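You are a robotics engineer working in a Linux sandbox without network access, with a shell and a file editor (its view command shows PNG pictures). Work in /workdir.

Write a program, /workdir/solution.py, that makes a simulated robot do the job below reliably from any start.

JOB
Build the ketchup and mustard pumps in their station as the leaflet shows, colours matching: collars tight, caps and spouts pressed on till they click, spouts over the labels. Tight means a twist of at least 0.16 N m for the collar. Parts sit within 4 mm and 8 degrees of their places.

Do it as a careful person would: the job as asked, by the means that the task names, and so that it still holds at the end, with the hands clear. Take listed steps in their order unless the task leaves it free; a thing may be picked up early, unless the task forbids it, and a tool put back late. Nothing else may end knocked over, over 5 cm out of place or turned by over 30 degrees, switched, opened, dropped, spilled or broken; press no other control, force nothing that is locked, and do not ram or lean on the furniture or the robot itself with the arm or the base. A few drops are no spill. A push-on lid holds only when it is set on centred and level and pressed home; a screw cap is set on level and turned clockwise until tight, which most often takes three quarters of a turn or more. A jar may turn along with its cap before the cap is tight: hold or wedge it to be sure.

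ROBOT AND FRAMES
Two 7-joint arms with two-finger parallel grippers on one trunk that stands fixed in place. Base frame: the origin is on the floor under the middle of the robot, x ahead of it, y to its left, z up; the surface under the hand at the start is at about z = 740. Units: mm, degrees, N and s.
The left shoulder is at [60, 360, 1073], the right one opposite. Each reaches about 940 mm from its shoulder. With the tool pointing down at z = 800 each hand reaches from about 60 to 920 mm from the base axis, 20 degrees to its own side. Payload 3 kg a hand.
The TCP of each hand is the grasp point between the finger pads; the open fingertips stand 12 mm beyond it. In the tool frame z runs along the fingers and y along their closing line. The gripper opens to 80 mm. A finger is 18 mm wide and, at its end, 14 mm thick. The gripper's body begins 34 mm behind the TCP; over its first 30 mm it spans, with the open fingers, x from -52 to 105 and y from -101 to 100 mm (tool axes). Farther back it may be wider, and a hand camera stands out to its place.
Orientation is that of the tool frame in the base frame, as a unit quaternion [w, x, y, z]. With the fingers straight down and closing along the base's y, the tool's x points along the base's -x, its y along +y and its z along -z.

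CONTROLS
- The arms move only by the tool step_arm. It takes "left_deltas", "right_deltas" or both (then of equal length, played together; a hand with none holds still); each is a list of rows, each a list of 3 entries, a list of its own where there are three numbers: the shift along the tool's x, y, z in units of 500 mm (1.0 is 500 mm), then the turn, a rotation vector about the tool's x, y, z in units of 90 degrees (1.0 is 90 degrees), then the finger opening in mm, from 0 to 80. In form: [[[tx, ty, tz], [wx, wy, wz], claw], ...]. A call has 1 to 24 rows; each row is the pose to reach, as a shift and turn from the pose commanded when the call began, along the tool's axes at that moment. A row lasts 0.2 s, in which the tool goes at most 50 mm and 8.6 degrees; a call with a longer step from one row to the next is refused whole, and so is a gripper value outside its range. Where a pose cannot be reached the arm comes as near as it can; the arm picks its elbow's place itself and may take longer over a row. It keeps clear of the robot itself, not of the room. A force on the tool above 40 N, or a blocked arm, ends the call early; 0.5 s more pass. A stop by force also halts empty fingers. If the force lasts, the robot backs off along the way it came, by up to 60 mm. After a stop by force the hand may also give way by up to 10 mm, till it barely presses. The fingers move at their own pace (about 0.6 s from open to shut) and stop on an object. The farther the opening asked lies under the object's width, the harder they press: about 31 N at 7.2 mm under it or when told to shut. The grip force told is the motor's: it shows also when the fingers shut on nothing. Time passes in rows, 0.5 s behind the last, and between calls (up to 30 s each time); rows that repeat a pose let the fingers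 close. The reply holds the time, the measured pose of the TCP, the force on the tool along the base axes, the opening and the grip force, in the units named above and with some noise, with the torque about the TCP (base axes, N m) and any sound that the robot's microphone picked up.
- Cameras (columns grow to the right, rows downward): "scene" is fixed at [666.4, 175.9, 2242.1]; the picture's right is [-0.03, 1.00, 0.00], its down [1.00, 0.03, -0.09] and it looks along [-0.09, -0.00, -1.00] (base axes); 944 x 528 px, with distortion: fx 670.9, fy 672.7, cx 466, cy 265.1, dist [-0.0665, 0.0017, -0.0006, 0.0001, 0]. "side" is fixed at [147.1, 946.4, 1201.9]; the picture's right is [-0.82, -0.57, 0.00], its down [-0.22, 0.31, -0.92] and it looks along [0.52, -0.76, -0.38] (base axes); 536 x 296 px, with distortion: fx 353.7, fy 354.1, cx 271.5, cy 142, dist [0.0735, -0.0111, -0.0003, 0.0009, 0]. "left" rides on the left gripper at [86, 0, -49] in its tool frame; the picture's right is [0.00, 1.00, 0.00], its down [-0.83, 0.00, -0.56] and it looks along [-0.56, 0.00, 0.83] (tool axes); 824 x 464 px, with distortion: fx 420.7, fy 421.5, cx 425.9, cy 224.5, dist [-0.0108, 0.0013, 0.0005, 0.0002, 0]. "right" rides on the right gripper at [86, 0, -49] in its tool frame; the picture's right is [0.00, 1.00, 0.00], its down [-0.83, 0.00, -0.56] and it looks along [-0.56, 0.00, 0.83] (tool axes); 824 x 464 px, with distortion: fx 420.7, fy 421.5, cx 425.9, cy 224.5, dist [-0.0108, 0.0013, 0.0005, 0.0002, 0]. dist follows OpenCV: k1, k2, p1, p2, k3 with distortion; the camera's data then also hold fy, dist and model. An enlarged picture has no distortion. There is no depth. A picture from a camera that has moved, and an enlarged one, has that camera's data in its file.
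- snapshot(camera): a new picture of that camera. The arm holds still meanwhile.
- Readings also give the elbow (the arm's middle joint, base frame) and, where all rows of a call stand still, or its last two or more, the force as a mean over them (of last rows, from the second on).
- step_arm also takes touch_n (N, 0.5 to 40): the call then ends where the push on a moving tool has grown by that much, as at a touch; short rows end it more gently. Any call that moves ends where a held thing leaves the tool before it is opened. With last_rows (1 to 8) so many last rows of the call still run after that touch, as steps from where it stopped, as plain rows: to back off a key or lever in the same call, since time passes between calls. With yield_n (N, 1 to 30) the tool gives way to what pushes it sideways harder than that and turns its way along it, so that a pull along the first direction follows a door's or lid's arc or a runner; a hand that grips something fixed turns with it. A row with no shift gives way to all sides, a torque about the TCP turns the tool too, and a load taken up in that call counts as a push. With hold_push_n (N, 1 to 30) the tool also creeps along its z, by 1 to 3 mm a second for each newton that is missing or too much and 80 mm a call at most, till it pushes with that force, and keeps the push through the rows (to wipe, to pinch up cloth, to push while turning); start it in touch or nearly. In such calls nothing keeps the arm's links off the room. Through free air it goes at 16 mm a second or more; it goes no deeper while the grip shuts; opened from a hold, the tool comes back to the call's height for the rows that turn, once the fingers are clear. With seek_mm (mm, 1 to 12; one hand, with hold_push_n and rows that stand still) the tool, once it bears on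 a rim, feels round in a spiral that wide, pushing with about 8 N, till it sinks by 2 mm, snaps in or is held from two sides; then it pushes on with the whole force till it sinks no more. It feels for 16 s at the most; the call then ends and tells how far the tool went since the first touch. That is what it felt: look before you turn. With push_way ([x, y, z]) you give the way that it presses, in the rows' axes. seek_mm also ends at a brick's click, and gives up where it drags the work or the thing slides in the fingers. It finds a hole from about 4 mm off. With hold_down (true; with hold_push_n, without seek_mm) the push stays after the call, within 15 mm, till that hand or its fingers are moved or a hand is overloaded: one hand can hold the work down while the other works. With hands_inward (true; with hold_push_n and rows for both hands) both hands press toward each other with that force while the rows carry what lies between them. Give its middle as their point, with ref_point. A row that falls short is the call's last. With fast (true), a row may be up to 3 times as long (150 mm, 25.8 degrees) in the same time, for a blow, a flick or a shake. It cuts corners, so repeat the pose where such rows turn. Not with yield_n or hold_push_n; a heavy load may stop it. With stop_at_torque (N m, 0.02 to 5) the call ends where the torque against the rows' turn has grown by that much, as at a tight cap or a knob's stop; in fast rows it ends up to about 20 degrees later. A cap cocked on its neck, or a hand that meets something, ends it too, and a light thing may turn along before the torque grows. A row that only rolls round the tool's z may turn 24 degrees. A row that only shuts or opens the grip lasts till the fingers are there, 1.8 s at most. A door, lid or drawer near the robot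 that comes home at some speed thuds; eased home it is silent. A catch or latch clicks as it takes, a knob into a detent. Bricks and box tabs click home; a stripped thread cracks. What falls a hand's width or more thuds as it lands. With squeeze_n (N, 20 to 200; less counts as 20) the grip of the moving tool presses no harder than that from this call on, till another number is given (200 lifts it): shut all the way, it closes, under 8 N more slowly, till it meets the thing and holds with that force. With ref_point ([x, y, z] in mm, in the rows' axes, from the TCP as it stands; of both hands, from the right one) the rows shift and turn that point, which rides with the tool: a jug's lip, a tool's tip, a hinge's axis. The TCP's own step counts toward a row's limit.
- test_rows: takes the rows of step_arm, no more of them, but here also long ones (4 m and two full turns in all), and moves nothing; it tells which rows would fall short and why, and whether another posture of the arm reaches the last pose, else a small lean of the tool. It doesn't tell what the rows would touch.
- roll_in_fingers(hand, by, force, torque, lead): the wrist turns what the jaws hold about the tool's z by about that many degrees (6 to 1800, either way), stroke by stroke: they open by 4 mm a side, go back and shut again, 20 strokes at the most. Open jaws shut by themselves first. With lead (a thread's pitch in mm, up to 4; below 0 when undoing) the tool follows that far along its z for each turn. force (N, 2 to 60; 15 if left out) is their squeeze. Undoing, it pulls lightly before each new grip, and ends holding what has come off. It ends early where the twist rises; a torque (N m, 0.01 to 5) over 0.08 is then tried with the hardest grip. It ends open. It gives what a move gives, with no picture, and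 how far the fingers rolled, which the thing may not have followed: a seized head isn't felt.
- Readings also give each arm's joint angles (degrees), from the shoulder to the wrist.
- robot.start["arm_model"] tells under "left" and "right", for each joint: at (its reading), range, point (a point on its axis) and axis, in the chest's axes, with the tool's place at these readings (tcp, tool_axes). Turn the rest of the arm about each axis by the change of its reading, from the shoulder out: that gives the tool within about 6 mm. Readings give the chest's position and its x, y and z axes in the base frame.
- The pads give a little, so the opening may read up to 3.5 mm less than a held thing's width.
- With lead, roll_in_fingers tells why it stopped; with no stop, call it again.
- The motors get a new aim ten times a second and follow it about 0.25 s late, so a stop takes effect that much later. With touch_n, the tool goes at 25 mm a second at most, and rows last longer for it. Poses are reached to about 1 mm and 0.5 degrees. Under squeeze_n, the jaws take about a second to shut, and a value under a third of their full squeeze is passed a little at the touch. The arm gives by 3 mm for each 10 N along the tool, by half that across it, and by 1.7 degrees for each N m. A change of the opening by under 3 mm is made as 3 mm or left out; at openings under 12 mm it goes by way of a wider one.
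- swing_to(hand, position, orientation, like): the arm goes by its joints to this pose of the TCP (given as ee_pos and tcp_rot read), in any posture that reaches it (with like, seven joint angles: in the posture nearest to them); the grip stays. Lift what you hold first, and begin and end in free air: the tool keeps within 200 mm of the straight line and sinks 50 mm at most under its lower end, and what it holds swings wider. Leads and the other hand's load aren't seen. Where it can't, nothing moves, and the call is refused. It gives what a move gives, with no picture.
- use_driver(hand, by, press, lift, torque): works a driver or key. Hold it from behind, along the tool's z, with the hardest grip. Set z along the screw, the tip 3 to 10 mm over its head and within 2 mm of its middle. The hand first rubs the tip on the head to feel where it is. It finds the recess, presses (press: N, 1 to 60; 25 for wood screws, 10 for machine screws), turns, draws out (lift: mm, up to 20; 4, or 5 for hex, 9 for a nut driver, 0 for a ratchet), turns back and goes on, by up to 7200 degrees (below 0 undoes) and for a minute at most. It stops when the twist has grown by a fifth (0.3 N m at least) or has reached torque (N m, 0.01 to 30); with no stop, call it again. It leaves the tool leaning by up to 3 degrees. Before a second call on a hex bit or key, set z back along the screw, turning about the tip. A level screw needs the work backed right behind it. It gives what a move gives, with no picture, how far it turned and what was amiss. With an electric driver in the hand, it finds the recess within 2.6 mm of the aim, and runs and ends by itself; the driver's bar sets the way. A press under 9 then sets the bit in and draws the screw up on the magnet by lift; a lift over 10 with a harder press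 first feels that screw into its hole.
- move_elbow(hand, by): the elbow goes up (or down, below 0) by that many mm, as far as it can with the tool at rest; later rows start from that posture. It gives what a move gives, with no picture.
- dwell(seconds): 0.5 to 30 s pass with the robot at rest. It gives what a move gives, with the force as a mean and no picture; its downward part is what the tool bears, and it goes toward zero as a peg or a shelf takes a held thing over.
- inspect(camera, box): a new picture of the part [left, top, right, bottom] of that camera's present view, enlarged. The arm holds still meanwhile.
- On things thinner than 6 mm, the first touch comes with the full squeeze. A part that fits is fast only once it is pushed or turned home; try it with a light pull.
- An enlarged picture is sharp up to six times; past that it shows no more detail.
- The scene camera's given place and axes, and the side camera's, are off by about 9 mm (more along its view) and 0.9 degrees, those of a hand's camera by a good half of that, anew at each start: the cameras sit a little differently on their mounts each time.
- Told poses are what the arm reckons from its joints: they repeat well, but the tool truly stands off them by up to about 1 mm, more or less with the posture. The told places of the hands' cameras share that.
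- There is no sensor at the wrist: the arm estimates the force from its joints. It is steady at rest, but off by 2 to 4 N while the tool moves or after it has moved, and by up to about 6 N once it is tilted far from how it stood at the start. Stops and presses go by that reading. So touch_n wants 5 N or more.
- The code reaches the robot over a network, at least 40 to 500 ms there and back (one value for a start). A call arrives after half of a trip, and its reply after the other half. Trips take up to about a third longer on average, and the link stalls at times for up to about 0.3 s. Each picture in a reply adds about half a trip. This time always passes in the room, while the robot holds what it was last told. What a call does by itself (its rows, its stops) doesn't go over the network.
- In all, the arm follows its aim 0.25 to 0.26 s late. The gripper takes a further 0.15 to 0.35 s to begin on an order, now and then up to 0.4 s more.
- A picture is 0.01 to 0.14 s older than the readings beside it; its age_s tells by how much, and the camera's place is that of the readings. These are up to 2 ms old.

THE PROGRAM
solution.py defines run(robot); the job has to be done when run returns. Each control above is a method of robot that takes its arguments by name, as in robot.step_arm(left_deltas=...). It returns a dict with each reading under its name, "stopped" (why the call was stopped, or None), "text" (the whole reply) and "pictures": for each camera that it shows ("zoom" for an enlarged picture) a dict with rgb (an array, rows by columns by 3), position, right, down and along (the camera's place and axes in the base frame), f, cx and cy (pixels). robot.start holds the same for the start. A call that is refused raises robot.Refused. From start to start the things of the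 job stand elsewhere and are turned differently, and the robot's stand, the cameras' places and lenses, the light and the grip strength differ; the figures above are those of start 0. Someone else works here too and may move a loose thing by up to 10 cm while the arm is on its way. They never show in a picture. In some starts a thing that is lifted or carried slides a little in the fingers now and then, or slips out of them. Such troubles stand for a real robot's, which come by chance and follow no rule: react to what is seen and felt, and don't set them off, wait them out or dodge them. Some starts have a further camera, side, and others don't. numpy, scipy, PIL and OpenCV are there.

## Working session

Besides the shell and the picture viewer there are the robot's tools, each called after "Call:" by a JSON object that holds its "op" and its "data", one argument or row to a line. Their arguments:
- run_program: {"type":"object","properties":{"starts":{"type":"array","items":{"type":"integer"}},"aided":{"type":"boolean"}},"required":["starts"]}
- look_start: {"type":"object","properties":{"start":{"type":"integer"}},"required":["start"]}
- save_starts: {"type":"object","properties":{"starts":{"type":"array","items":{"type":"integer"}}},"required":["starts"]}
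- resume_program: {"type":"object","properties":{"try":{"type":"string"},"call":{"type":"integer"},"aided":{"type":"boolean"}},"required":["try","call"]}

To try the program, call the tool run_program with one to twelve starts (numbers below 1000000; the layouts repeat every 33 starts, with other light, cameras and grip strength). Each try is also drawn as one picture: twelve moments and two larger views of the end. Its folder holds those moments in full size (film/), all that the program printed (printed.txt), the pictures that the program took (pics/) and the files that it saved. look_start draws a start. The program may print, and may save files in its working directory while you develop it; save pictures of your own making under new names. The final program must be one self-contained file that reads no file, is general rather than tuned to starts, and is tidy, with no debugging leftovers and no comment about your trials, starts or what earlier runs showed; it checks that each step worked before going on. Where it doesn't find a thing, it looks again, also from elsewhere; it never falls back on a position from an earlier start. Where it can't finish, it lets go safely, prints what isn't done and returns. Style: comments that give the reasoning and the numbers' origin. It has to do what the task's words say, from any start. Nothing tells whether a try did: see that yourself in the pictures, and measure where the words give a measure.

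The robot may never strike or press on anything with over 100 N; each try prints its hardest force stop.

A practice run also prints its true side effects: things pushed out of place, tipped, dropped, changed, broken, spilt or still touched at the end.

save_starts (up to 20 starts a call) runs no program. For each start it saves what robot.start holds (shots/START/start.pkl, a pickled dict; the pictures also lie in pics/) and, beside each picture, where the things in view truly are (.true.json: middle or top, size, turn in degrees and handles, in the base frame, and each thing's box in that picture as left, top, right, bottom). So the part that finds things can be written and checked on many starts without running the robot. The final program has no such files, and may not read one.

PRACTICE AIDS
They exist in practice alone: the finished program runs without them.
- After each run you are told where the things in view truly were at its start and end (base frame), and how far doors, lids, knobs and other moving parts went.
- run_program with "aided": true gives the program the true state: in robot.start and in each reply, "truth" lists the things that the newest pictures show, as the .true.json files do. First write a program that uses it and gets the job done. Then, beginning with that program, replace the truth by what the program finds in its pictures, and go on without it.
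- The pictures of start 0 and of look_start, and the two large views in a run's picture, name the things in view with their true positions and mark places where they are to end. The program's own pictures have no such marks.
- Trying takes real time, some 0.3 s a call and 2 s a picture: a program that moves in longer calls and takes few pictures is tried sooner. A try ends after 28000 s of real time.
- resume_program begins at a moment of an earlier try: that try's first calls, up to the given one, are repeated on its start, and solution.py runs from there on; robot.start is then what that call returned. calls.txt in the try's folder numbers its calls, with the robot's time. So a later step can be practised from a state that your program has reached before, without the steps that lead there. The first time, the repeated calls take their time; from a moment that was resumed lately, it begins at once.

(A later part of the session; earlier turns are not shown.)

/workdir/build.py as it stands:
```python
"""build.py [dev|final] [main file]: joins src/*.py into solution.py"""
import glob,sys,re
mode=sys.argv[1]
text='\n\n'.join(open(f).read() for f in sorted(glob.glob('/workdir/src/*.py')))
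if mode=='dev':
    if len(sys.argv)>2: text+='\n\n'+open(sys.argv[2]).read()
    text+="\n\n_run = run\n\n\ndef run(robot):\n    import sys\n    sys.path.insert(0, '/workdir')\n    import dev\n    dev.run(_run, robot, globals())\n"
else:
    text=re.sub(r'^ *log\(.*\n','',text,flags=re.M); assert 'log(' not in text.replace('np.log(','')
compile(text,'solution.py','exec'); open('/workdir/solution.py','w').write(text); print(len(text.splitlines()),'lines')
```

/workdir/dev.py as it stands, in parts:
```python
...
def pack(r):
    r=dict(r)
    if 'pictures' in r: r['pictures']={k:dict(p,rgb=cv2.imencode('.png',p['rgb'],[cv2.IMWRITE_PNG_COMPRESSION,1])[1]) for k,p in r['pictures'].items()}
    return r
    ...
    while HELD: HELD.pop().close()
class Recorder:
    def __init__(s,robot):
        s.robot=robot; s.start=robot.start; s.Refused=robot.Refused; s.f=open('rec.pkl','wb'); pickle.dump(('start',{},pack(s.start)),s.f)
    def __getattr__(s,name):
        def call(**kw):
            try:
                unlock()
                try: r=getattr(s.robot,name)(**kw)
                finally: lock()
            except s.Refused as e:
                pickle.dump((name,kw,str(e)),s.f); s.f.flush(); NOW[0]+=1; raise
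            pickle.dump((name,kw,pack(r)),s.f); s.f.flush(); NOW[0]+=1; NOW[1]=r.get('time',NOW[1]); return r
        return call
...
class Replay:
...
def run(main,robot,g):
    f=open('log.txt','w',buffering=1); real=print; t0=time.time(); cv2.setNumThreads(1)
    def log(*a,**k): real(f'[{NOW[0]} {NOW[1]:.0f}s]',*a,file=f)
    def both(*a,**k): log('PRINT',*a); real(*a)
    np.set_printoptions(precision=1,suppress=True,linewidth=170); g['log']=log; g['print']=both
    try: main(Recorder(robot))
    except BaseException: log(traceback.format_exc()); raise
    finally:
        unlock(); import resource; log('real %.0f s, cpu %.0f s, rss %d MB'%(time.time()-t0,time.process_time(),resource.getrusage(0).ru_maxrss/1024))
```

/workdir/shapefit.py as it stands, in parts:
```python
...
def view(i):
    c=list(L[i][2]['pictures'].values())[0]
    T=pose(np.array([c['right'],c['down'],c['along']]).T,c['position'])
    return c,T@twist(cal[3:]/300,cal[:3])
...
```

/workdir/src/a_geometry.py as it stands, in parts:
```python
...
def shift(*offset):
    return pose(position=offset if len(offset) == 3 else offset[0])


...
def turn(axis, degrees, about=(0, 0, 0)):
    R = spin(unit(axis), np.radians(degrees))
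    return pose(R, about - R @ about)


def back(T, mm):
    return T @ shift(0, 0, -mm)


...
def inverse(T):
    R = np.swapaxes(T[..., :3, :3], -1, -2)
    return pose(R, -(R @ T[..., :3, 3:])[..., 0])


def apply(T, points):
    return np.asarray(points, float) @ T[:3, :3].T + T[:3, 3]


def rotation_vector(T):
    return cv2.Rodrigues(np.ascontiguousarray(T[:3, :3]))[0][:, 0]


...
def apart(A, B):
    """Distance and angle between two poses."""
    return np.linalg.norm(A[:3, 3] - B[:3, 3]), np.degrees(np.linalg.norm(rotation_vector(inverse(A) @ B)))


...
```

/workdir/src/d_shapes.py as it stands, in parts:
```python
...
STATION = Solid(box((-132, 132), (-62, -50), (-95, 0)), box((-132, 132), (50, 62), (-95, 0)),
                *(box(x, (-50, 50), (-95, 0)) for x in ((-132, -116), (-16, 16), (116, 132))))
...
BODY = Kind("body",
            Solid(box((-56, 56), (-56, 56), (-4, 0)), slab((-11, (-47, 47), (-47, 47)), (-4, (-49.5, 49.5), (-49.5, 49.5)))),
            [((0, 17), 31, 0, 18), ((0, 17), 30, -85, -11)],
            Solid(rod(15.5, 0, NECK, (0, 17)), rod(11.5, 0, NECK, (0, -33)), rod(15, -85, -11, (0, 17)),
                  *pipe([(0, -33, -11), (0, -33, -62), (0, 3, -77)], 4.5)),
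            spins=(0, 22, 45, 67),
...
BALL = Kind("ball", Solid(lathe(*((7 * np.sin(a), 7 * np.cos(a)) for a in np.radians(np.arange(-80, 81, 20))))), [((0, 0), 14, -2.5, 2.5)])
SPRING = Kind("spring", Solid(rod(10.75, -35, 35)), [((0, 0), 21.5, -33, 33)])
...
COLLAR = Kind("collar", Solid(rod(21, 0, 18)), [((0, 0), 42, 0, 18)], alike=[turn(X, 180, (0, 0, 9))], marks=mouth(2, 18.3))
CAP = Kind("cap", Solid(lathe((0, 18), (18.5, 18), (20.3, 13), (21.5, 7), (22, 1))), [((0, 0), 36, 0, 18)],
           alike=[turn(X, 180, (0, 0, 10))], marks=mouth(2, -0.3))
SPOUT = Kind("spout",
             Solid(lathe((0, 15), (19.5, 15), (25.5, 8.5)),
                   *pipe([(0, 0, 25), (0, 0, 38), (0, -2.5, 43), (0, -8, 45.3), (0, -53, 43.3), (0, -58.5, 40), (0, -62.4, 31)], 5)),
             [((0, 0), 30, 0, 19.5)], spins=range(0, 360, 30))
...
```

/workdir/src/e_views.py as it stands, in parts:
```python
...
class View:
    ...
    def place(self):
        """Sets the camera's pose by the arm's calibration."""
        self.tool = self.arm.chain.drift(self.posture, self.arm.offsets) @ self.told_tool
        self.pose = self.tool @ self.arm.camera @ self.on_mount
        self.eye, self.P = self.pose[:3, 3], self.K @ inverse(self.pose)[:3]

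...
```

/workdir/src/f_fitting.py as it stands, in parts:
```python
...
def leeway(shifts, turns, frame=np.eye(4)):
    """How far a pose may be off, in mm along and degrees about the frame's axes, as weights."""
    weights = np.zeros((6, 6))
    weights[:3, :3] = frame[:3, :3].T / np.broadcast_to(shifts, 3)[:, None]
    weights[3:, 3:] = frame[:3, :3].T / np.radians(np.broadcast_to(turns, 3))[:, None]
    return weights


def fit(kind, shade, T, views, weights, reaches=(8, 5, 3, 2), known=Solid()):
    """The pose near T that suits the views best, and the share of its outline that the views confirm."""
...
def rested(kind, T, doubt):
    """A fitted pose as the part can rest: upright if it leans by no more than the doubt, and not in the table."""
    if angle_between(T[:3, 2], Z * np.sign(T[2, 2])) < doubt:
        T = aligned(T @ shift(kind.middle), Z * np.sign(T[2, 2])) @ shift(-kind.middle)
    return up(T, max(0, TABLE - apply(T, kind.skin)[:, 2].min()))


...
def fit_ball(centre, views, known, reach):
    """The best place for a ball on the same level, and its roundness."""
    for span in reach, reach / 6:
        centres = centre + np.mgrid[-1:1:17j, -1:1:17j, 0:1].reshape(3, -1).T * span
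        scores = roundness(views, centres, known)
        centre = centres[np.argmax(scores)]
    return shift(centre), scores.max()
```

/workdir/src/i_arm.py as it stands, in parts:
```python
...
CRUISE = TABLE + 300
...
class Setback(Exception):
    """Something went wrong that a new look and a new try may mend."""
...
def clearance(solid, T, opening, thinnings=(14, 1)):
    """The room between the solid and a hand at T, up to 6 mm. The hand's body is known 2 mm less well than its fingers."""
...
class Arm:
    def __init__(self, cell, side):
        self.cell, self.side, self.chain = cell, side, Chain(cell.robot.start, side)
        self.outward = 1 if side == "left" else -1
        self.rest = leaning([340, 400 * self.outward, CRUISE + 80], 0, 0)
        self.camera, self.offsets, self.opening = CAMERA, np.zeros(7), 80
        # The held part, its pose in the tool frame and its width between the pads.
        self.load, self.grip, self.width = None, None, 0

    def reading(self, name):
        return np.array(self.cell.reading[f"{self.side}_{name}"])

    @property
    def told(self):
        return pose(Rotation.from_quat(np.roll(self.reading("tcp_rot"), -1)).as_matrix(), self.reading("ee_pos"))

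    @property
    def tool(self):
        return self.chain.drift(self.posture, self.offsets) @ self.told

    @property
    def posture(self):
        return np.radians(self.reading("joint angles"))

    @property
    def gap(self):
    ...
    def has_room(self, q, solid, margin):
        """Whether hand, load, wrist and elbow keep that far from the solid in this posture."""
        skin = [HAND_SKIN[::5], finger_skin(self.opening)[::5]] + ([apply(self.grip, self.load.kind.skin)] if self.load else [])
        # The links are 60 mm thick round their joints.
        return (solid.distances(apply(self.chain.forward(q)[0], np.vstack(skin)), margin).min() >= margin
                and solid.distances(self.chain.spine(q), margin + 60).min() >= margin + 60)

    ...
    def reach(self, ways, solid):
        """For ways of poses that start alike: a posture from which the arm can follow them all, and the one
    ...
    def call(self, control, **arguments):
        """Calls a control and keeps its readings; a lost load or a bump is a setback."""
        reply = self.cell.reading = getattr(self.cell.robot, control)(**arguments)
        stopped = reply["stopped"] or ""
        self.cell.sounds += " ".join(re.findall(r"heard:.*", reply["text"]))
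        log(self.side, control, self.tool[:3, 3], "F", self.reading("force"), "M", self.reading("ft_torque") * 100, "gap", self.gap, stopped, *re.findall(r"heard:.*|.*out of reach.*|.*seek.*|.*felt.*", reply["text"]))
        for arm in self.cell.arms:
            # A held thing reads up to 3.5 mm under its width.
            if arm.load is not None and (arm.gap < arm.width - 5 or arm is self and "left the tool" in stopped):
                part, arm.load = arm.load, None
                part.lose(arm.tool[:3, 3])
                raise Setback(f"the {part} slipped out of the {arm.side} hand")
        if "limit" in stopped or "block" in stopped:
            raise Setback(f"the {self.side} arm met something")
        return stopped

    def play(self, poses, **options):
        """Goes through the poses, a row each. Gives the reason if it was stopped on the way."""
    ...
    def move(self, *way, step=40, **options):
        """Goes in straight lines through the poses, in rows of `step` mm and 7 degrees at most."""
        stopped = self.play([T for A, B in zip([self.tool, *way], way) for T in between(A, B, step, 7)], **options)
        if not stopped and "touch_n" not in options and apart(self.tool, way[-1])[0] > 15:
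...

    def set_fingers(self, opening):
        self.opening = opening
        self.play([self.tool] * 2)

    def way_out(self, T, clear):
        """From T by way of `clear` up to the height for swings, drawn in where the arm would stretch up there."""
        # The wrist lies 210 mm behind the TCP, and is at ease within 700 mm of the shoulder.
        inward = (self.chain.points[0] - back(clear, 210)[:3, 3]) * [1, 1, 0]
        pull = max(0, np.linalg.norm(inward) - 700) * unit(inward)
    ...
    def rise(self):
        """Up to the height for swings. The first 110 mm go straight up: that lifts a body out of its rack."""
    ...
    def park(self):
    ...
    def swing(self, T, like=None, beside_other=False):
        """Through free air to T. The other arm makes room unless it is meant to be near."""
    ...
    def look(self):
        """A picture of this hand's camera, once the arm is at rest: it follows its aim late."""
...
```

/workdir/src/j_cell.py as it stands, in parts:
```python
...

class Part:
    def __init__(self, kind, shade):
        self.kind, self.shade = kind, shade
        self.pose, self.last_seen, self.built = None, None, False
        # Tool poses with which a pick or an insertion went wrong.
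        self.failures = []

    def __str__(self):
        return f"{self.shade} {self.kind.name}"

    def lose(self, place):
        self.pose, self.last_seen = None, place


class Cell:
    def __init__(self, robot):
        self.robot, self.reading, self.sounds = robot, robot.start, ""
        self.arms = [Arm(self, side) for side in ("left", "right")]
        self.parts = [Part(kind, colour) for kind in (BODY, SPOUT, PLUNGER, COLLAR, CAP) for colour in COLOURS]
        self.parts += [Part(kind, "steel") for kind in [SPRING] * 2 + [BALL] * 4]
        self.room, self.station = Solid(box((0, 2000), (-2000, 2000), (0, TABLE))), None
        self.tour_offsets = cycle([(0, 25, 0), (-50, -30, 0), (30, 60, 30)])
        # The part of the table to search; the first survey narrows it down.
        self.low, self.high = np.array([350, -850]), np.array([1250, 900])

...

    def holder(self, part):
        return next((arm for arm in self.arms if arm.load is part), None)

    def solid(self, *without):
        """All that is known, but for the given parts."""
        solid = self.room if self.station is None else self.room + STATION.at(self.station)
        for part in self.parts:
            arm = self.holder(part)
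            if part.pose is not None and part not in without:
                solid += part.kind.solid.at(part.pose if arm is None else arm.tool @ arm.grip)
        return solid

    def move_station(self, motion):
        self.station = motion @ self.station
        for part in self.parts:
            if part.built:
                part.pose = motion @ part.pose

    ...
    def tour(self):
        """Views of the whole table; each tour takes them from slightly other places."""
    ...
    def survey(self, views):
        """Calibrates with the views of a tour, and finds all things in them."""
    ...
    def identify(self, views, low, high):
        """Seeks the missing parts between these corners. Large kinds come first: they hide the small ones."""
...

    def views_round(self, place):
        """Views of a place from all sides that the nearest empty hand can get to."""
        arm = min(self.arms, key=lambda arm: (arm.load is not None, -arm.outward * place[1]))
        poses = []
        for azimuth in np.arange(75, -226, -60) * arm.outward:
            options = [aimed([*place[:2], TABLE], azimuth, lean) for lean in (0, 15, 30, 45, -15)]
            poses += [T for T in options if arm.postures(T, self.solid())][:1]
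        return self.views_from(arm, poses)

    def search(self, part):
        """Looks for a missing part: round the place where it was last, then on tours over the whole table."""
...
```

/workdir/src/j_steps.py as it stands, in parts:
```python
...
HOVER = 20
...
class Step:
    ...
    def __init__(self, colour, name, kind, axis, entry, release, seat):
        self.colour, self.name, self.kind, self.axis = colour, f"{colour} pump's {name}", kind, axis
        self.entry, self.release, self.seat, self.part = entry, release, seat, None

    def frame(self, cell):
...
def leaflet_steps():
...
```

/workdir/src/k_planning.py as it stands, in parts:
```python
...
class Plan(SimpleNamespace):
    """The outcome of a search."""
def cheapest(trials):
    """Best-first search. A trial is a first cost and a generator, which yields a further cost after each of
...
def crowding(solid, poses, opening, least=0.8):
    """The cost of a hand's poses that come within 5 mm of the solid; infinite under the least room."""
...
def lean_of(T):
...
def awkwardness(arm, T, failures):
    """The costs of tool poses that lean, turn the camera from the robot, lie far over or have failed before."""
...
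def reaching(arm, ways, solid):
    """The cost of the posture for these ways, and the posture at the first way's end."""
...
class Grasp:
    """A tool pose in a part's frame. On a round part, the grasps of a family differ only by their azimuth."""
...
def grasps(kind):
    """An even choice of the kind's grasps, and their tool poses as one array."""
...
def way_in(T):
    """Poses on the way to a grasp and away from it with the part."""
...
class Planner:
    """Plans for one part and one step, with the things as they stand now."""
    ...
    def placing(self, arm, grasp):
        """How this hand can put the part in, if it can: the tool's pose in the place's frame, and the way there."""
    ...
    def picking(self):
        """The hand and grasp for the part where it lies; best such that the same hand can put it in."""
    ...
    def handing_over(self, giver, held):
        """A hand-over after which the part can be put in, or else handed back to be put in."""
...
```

```bash
cd /workdir && python - <<'EOF'
p='src/j_cell.py'; t=open(p).read()
i=t.index('class Part:'); j=t.index('class Cell:')
t=t[:i]+'''class Part:
    def __init__(self, kind, shade):
        self.kind, self.shade, self.built = kind, shade, False
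        # The place is the pose in the holder's tool frame, or in the base frame; None while the part is missing.
        self.place, self.holder, self.width, self.last_seen = None, None, 0, None
        # Tool poses with which a pick or an insertion went wrong.
        self.failures = []

    def __str__(self):
        return f"{self.shade} {self.kind.name}"

    @property
    def pose(self):
        return self.place if self.holder is None else self.holder.tool @ self.place

    @pose.setter
    def pose(self, T):
        self.place = T if self.holder is None else inverse(self.holder.tool) @ T

    def lose(self):
        self.place, self.holder, self.built, self.last_seen = None, None, False, self.pose[:3, 3]


'''+t[j:]
i=t.index('    def holder(self'); j=t.index('    def move_station')
t=t[:i]+'''    def solid(self, *without):
        """All that is known, but for the given parts."""
        solid = self.room if self.station is None else self.room + STATION.at(self.station)
        return sum((part.kind.solid.at(part.pose) for part in self.parts if part.pose is not None and part not in without), solid)

'''+t[j:]
t=t.replace('''    def views_round(self''','''    def measure(self, part, views):
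        """Refits a part in close views; it is missing if they don't show it."""
        kind, known = part.kind, self.solid(part)
        if kind is BALL:
            T, share = fit_ball(part.pose[:3, 3], views, known, 6)
        else:
            T, share = fit(kind, part.shade, part.pose, views, leeway(4, 8), (10, 6, 3, 2), known)
        log("measured", part, T[:3, 3], round(share, 2), "moved", *np.round(apart(T, part.pose), 1), truth(kind, T))
        if share < (0.25 if part.shade == "steel" else 0.45):
            if part.holder is None:
                part.lose()
            raise Setback(f"the {part} isn't where it was")
        part.pose = T if part.holder else rested(kind, T, 4)

    def measure_pump(self, colour, views):
        """Refits a pump's plate, and with it the station. The plate is level, at a known height."""
        body = self.part(BODY, colour)
        T, share = fit(BODY, colour, body.pose, views, leeway((10, 10, 0.4), (0.1, 0.1, 5)), (10, 6, 3, 2), self.solid(body))
        log("pump", colour, T[:3, 3], round(share, 2), "moved", T[:3, 3] - body.pose[:3, 3], round(apart(T, body.pose)[1], 1), truth(BODY, T))
        if share < 0.45:
            raise Setback(f"the {colour} pump isn't where it was")
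        self.move_station(T @ inverse(body.pose))

    def views_round(self''')
open(p,'w').write(t)
p='src/i_arm.py'; t=open(p).read()
t=t.replace('''        # The held part, its pose in the tool frame and its width between the pads.
        self.load, self.grip, self.width = None, None, 0
''','')
t=t.replace('''    @property
    def other(self):''','''    @property
    def load(self):
        return next((part for part in self.cell.parts if part.holder is self), None)

    @property
    def other(self):''')
t=t.replace("apply(self.grip, self.load.kind.skin)","apply(self.load.place, self.load.kind.skin)")
t=t.replace('''            if arm.load is not None and (arm.gap < arm.width - 5 or arm is self and "left the tool" in stopped):
                part, arm.load = arm.load, None
                part.lose(arm.tool[:3, 3])
''','''            part = arm.load
            if part and (arm.gap < part.width - 5 or arm is self and "left the tool" in stopped):
                part.lose()
''')
t=t.replace('''    def set_fingers(self, opening):
        self.opening = opening
        self.play([self.tool] * 2)
''','''    def set_fingers(self, opening):
        self.opening = opening
        self.play([self.tool] * 2)

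    def press(self, newtons, **options):
        """Pushes straight down with this force for two seconds."""
        self.play([self.tool] * 10, hold_push_n=newtons, push_way=(-self.tool[2, :3]).tolist(), **options)
''')
t=t.replace('''*re.findall(r"heard:.*|.*out of reach.*|.*seek.*|.*felt.*", reply["text"]))''','''*re.findall(r"(?m)^(?!left_|right_|chest|time|stopped|left joints|right joints).+", reply["text"]))''')
open(p,'w').write(t)
t=open('dev.py').read()
t=t.replace("            pickle.dump((name,kw,pack(r)),s.f); s.f.flush();","            if r.get('truth'): TRUTH[:]=r['truth']\n            if name=='step_arm': r.pop('pictures',None)\n            pickle.dump((name,kw,pack(r)),s.f); s.f.flush();")
t=t.replace("NOW[0]+=1; raise","NOW[0]+=1; print('refused',name,e,file=open('log.txt','a')); raise")
t=t.replace("f=open('log.txt','w',buffering=1)","f=open('log.txt','a',buffering=1)")
t=t.replace("class Recorder:",'''TRUTH=[]
NAMES={'body':'pump body','ball':'valve ball','cap':'plunger cap'}
CEN={'body':(0,0,-33.5),'ball':(0,0,0),'spring':(0,0,0),'plunger':(0,0,37.5),'collar':(0,0,9),'cap':(0,0,11),'spout':(0,-25.5,25.5)}
def truth(kind,T,frame=None):
    c=T[:3,:3]@CEN[kind.name]+T[:3,3]; C=[t for t in TRUTH if t['name']==NAMES.get(kind.name,kind.name)]
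    if not C: return ''
    t=min(C,key=lambda t:np.linalg.norm(t['centre']-c)); e=c-t['centre']; tilt=np.degrees(np.arccos(np.clip(T[2,2],-1,1)))
    if frame is not None: e=e@frame[:3,:3]
    return f"ERR {e} tilt {tilt:.0f}/{t.get('tilt')}"+(f" yaw {np.degrees(np.arctan2(T[1,0],T[0,0])):.0f}/{t.get('yaw')}" if kind.name in('body','spout') else '')
class Recorder:''')
t=t.replace("g['log']=log;","g['log']=log; g['truth']=truth;")
open('dev.py','w').write(t)
EOF
cat > src/l_handling.py <<'EOF'
# ----------------------------------------------------------------------------------------------
# Taking a part, handing it over and putting it in.
# ----------------------------------------------------------------------------------------------

# The force reading is up to 4 N off in motion; the station slides at about 14 N from the side.
TOUCH = 8
# Push fits take up to 30 N; the force stop is at 40 N.
PRESS = 30


def held_grasp(part):
    return Grasp(part.kind, inverse(part.place), part.width)


def feel_way(arm, T):
    """Goes to T by touch. A stop is tried once more, as the force reading wavers. Tells whether it got there."""
    for _ in range(2):
        start = arm.tool
        if not arm.move(T, touch_n=TOUCH) or apart(arm.tool, T)[0] < 1.5:
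            return True
        if np.linalg.norm(arm.reading("force")) > TOUCH or apart(arm.tool, start)[0] < 2:
            break
    return False


def take(arm, part, grasp, least=0.8):
    """Comes in on the part, measuring it twice on the way, and shuts the fingers on it."""
    cell, views = arm.cell, []
    arm.opening = grasp.width + TAKING
    for distance in FAR_LOOK, NEAR_LOOK:
        arm.move(back(part.pose @ grasp.tool, distance))
        views.append(arm.look())
        planned = part.pose
        cell.measure(part, views)
        # One view gives the direction well, but not the distance.
        if distance == FAR_LOOK and apart(planned, part.pose)[0] < 6:
            part.pose = planned
    T = part.pose @ grasp.tool
    solid = cell.solid(part) + arm.other.solid()
    if crowding(solid, [T, *way_in(T)[:3]], arm.opening, least - 2) == np.inf:
        raise Setback(f"the {part} lies otherwise than it seemed from afar")
    arm.move(back(T, 30))
    arrived = feel_way(arm, T)
    if arrived or apart(arm.tool, T)[0] < 3:
        arm.set_fingers(0)
    if arm.opening or not -3.5 < arm.gap - grasp.width < 2:
        part.failures.append(T)
        arm.set_fingers(grasp.width + TAKING)
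        arm.move(back(T, NEAR_LOOK))
        raise Setback(f"the {arm.side} hand got no hold of the {part}")
    # The pads have centred the part; along them it is where it was.
    offset = (inverse(arm.tool) @ T)[:3, 3] * [1, 0, 1]
    part.holder, part.place, part.width = arm, shift(offset) @ inverse(grasp.tool), grasp.width


def pick(cell, part, step):
    plan = Planner(cell, part, step).picking()
    if plan is None:
        part.lose()
        raise Setback(f"no hand gets at the {part}")
    log("PICK", part, plan.arm.side, "cost", round(plan.cost, 1), "lean", round(lean_of(part.pose @ plan.grasp.tool)), "rel", round(lean_of(plan.grasp.tool)), plan.grasp.tool[:3, 3], plan.least)
    plan.arm.swing(plan.gate, plan.posture)
    take(plan.arm, part, plan.grasp, plan.least)
    plan.arm.rise()


def measure_held(part, view):
    """Refits a part in the hand, where it may have slid or turned between the pads."""
    if part.kind is not BALL:
        T, share = fit(part.kind, part.shade, part.pose, [view], leeway((3, 0.3, 3), (2, 8, 4), view.tool), (10, 6, 3, 2))
        log("held", part, round(share, 2), "change", (apply(T, part.kind.middle) - apply(part.pose, part.kind.middle)) @ view.tool[:3, :3], np.degrees(rotation_vector(T @ inverse(part.pose))) @ view.tool[:3, :3], "before", truth(part.kind, part.pose, view.tool), "after", truth(part.kind, T, view.tool))
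        if share > 0.45 and part.kind is not SPRING:
            part.pose = T


def hand_over(cell, part, step):
    giver, taker = part.holder, part.holder.other
    measure_held(part, giver.look())
    plan = Planner(cell, part, step).handing_over(giver, held_grasp(part))
    if plan is None:
        raise Setback(f"the {part} can neither be put in nor handed over")
    log("HANDOVER", part, "rel", round(lean_of(plan.grasp.tool)), plan.grasp.tool[:3, 3])
    taker.park()
    giver.swing(plan.pose @ inverse(part.place), plan.giving)
    taker.swing(back(part.pose @ plan.grasp.tool, FAR_LOOK), plan.taking, beside_other=True)
    width = part.width
    take(taker, part, plan.grasp)
    giver.set_fingers(width + LETTING)
    giver.move(back(giver.tool, FAR_LOOK))
    giver.park()


def insert(cell, part, step, placing):
    """Carries the part over its place, measures both, lowers it by touch and lets it go."""
    def at(height):
        return step.frame(cell) @ shift(0, 0, height) @ inverse(part.place)

    def excess():
        return apply(inverse(step.frame(cell)), part.pose[:3, 3])[2] - step.release

    arm, opening = part.holder, part.width + LETTING
    # The part looks the same in the pose that the plan has chosen for it.
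    part.place = inverse(placing.tool)
    arm.swing(placing.gate, placing.posture)
    views = [arm.look()]
    measure_held(part, views[0])
    if clearance(cell.solid(part), at(step.release), opening) < -1.5:
        raise Setback(f"the {part} has shifted in the hand")
    if part.kind is not BODY:
        cell.measure_pump(step.colour, views)
        arm.move(at(step.entry + HOVER))
        views.append(arm.look())
        cell.measure_pump(step.colour, views)
    arm.move(at(step.entry + HOVER), at(step.entry + 4))
    cell.sounds = ""
    # A part that goes all the way to its seat is to be felt there.
    feel_way(arm, at(step.release - 3 * (step.release == step.seat)))
    log("excess", round(excess(), 1))
    if excess() > 3:
        arm.press(10, seek_mm=4)
        log("excess after seek", round(excess(), 1))
    if part.kind in (CAP, SPOUT) and excess() < 8:
        arm.press(PRESS)
        log("excess after press", round(excess(), 1))
    if excess() > 3:
        part.failures.append(at(step.release))
        raise Setback(f"the {part} didn't go in")
    T = step.frame(cell) @ shift(0, 0, step.seat)
    part.holder, part.place, part.built = None, T, True
    arm.set_fingers(opening)
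    arm.move(back(arm.tool, NEAR_LOOK))
    views = [arm.look()]
    arm.rise()
    views.append(arm.look())
    log("PLACED", part, cell.sounds, truth(part.kind, T))


def put_in(cell, step):
    """Gets a part for the step, from wherever it is now, into its place."""
    while step.part is None or not step.part.built:
        suited = [part for part in cell.parts if part.kind is step.kind and part.shade in (step.colour, "steel") and not part.built]
        # A part in the hand comes first; of equal parts, each pump gets those on its own side.
        part = step.part = max(suited, key=lambda part: (part.holder is not None, part.pose is not None and
                                                         1000 + part.pose[1, 3] * (1 if step.colour == "red" else -1)))
        if part.pose is None:
            cell.search(part)
        elif part.holder is None:
            pick(cell, part, step)
        elif placing := Planner(cell, part, step).placing(part.holder, held_grasp(part)):
            insert(cell, part, step, placing)
        else:
            hand_over(cell, part, step)
EOF
cat > src/m_screwing.py <<'EOF'
# ----------------------------------------------------------------------------------------------
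# Screwing a collar down. The plunger's rod would meet the palm of an upright hand, so the hand
# leans and goes round the rod on a cone, stroke by stroke.
# ----------------------------------------------------------------------------------------------

# The thread takes the collar down by 3 mm a turn, to this height above the plate.
PITCH, TIGHT = 3, 4
# Well above both the 0.16 N m that are asked for and the reading's scatter of 0.2 N m, and under the
# 1 N m at which the pads slip.
TORQUE = 0.5


def plan_strokes(cell, step):
    """The hand, its grasp at the start of a stroke, and the stroke's length in degrees."""
    solid, tight, opening = cell.solid(step.part), step.frame(cell) @ shift(0, 0, TIGHT), COLLAR.grips[0][1] + LETTING

    @lru_cache(None)
    def cost_at(family, azimuth):
        return crowding(solid, [tight @ turn(Z, azimuth) @ family.tool], opening)

    def trial(arm, family, first, length):
        azimuths = range(first, first - length - 1, -10)
        yield max(cost_at(family, azimuth % 360) for azimuth in azimuths)
        arc = [tight @ turn(Z, azimuth) @ family.tool for azimuth in azimuths]
        yield crowding(solid, [back(T, mm) for T in (arc[0], arc[-1]) for mm in (15, 40, 80)], opening)
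        cost, posture = reaching(arm, ways := [arm.way_out(arc[0], back(arc[0], FAR_LOOK)), arc], solid)
        yield cost + awkwardness(arm, np.array(arc), step.part.failures).max() / 2
        yield Plan(arm=arm, tool=turn(Z, first) @ family.tool, length=length, gate=ways[0][-1], posture=posture)

    families = [grasp for grasp in grasps(COLLAR)[0] if grasp.family is grasp and 25 < lean_of(grasp.tool) < 65 and grasp.fit_cost < np.inf]
    return cheapest((family.cost + 120 / length + (lean_of(family.tool) / 55) ** 2 / 2, trial(arm, family, first, length))
                    for arm, family, first, length in product(cell.arms, families, range(0, 360, 10), (120, 100, 80, 60, 40)))


def screw_down(cell, step):
    """Turns the collar clockwise till two strokes in a row end at the torque."""
    def at(degrees):
        height = max(TIGHT, step.seat + 1 - PITCH * (step.turned + degrees) / 360)
        return step.frame(cell) @ shift(0, 0, height) @ turn(Z, -degrees) @ plan.tool

    plan = plan_strokes(cell, step)
    if plan is None:
        raise Setback("no hand can go round the collar")
    log("SCREW", plan.arm.side, plan.length, "lean", round(lean_of(plan.tool)), plan.tool[:3, 3], round(plan.cost, 1))
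    arm, width, views, stops = plan.arm, COLLAR.grips[0][1], [], 0
    arm.swing(plan.gate, plan.posture)
    arm.opening = width + LETTING
    for distance in FAR_LOOK, NEAR_LOOK:
        arm.move(back(at(0), distance))
        views.append(arm.look())
        cell.measure_pump(step.colour, views)
    if not feel_way(arm, at(0)):
        step.part.failures.append(at(0))
        raise Setback("the hand doesn't get round the collar")
    while stops < 2 and step.turned < 2000:
        arm.set_fingers(0)
        if abs(arm.gap - width + 1) > 3:
            raise Setback("the fingers got no hold of the collar")
        start = arm.tool
        stopped = arm.play([at(degrees) for degrees in np.linspace(0, plan.length, 25)[1:]], stop_at_torque=TORQUE)
        done = apart(start, arm.tool)[1]
        stops = (stops + 1 if done < 25 else 1) if stopped else 0
        step.turned += done
        log("turned", round(done), round(step.turned), stops)
        arm.set_fingers(width + LETTING)
        arm.move(*(at(degrees) for degrees in np.linspace(done, 0, int(done / 6.5) + 2)[1:]))
    arm.move(back(arm.tool, NEAR_LOOK))
    views = [arm.look()]
    arm.rise()
    step.part.pose = step.frame(cell) @ shift(0, 0, TIGHT)
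    log("SCREWED", truth(COLLAR, step.part.pose))
EOF
cat > src/n_job.py <<'EOF'
# ----------------------------------------------------------------------------------------------
# The job.
# ----------------------------------------------------------------------------------------------

TRIES = 8


def withdraw(cell):
    """After a setback both hands get clear of the work; one that holds a part keeps it."""
    for arm in sorted(cell.arms, key=lambda arm: arm.load is not None):
        with suppress(Setback):
            if arm.load is None and arm.tool[2, 3] < CRUISE - 30:
                arm.set_fingers(max(arm.opening, arm.gap + LETTING * (arm.opening == 0)))
                arm.move(back(arm.tool, 40))
            arm.rise()


def carry_out(cell, step):
    for _ in range(TRIES):
        try:
            put_in(cell, step)
            if step.kind is COLLAR:
                screw_down(cell, step)
            return True
        except Setback as setback:
            print(f"{step.name}: {setback}")
            withdraw(cell)
    return False


def run(robot):
    cell, steps = Cell(robot), leaflet_steps()
    cell.survey(cell.tour())
    if any(part.pose is None for part in cell.parts):
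        cell.identify(cell.tour(), cell.low, cell.high)
    while steps and carry_out(cell, steps[0]):
        steps.pop(0)
    for arm in cell.arms:
        with suppress(Setback):
            arm.park()
    print("Not done: " + ", ".join(step.name for step in steps) if steps else "Both pumps are built.")
EOF
sed -i 's/self.entry, self.release, self.seat, self.part = entry, release, seat, None/self.entry, self.release, self.seat = entry, release, seat\n        self.part, self.turned = None, 0/' src/j_steps.py
python build.py dev; cat tmp/o1 tmp/o2
```

```text
1820 lines
0 bo l30>30 c1.9 t6 | ca r15>15 c3.4 | ba NONE[574.  59. 747.] t11 | ba l42>0 c3.8 | sp l6>STUCK c12.1 t20 | sp r8>H>0 c6.3 t4
1 bo l3>H>15 c6.5 t8 | ba NONE[ 513. -405.  747.] t9 | sp l32>75 c3.5 | ba r30>30 c3.1 | sp l6>H>0 c6.1 | sp r7>H>0 c6.1
10 sp l14>H>15 c6.5 t5 | sp r0>H>0 c6.4 | sp l6>H>0 c6.1 t3 | sp r7>H>0 c6.2
11 pl l8>H>0 c6.7 t3 | sp l10>H>0 c6.1 | sp r8>H>0 c6.1 t4
12 bo l15>H>30 c6.5 t10 | sp r12!>12 c2.3 t11 | sp l7>H>0 c6.2 | sp r8>H>0 c6.2
13 pl r9>H>0 c6.3 | ba r43!>0 c5.7 t12 | sp l29>H>15 c6.4 | sp r9>H>0 c6.2
```

```bash
cd /workdir; ps aux | grep -E "python|t_plan" | grep -v grep; tail -n 40 tmp/o1 tmp/o2; ls src; wc -l src/* solution.py
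```

```text
agent     5019  0.0  0.0   7696  3184 ?        S    21:43   0:00 timeout 1500 python t_plan.py 0 1 2 3 4 5 6 7 8 9
agent     5020  0.0  0.0   7696  3232 ?        S    21:43   0:00 timeout 1500 python t_plan.py 10 11 12 13 14 16 17 22 23
==> tmp/o1 <==
0 bo l30>30 c1.9 t6 | ca r15>15 c3.4 | ba NONE[574.  59. 747.] t11 | ba l42>0 c3.8 | sp l6>STUCK c12.1 t20 | sp r8>H>0 c6.3 t4
1 bo l3>H>15 c6.5 t8 | ba NONE[ 513. -405.  747.] t9 | sp l32>75 c3.5 | ba r30>30 c3.1 | sp l6>H>0 c6.1 | sp r7>H>0 c6.1

==> tmp/o2 <==
10 sp l14>H>15 c6.5 t5 | sp r0>H>0 c6.4 | sp l6>H>0 c6.1 t3 | sp r7>H>0 c6.2
11 pl l8>H>0 c6.7 t3 | sp l10>H>0 c6.1 | sp r8>H>0 c6.1 t4
12 bo l15>H>30 c6.5 t10 | sp r12!>12 c2.3 t11 | sp l7>H>0 c6.2 | sp r8>H>0 c6.2
13 pl r9>H>0 c6.3 | ba r43!>0 c5.7 t12 | sp l29>H>15 c6.4 | sp r9>H>0 c6.2
a_geometry.py
b_kinematics.py
c_solids.py
d_shapes.py
e_views.py
f_fitting.py
g_finding.py
h_calibration.py
i_arm.py
j_cell.py
j_steps.py
k_planning.py
l_handling.py
m_screwing.py
n_job.py
   112 src/a_geometry.py
   118 src/b_kinematics.py
   119 src/c_solids.py
    68 src/d_shapes.py
   110 src/e_views.py
   127 src/f_fitting.py
   182 src/g_finding.py
    74 src/h_calibration.py
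   187 src/i_arm.py
   150 src/j_cell.py
    37 src/j_steps.py
   234 src/k_planning.py
   152 src/l_handling.py
    71 src/m_screwing.py
    41 src/n_job.py
  1820 solution.py
  3602 total
```

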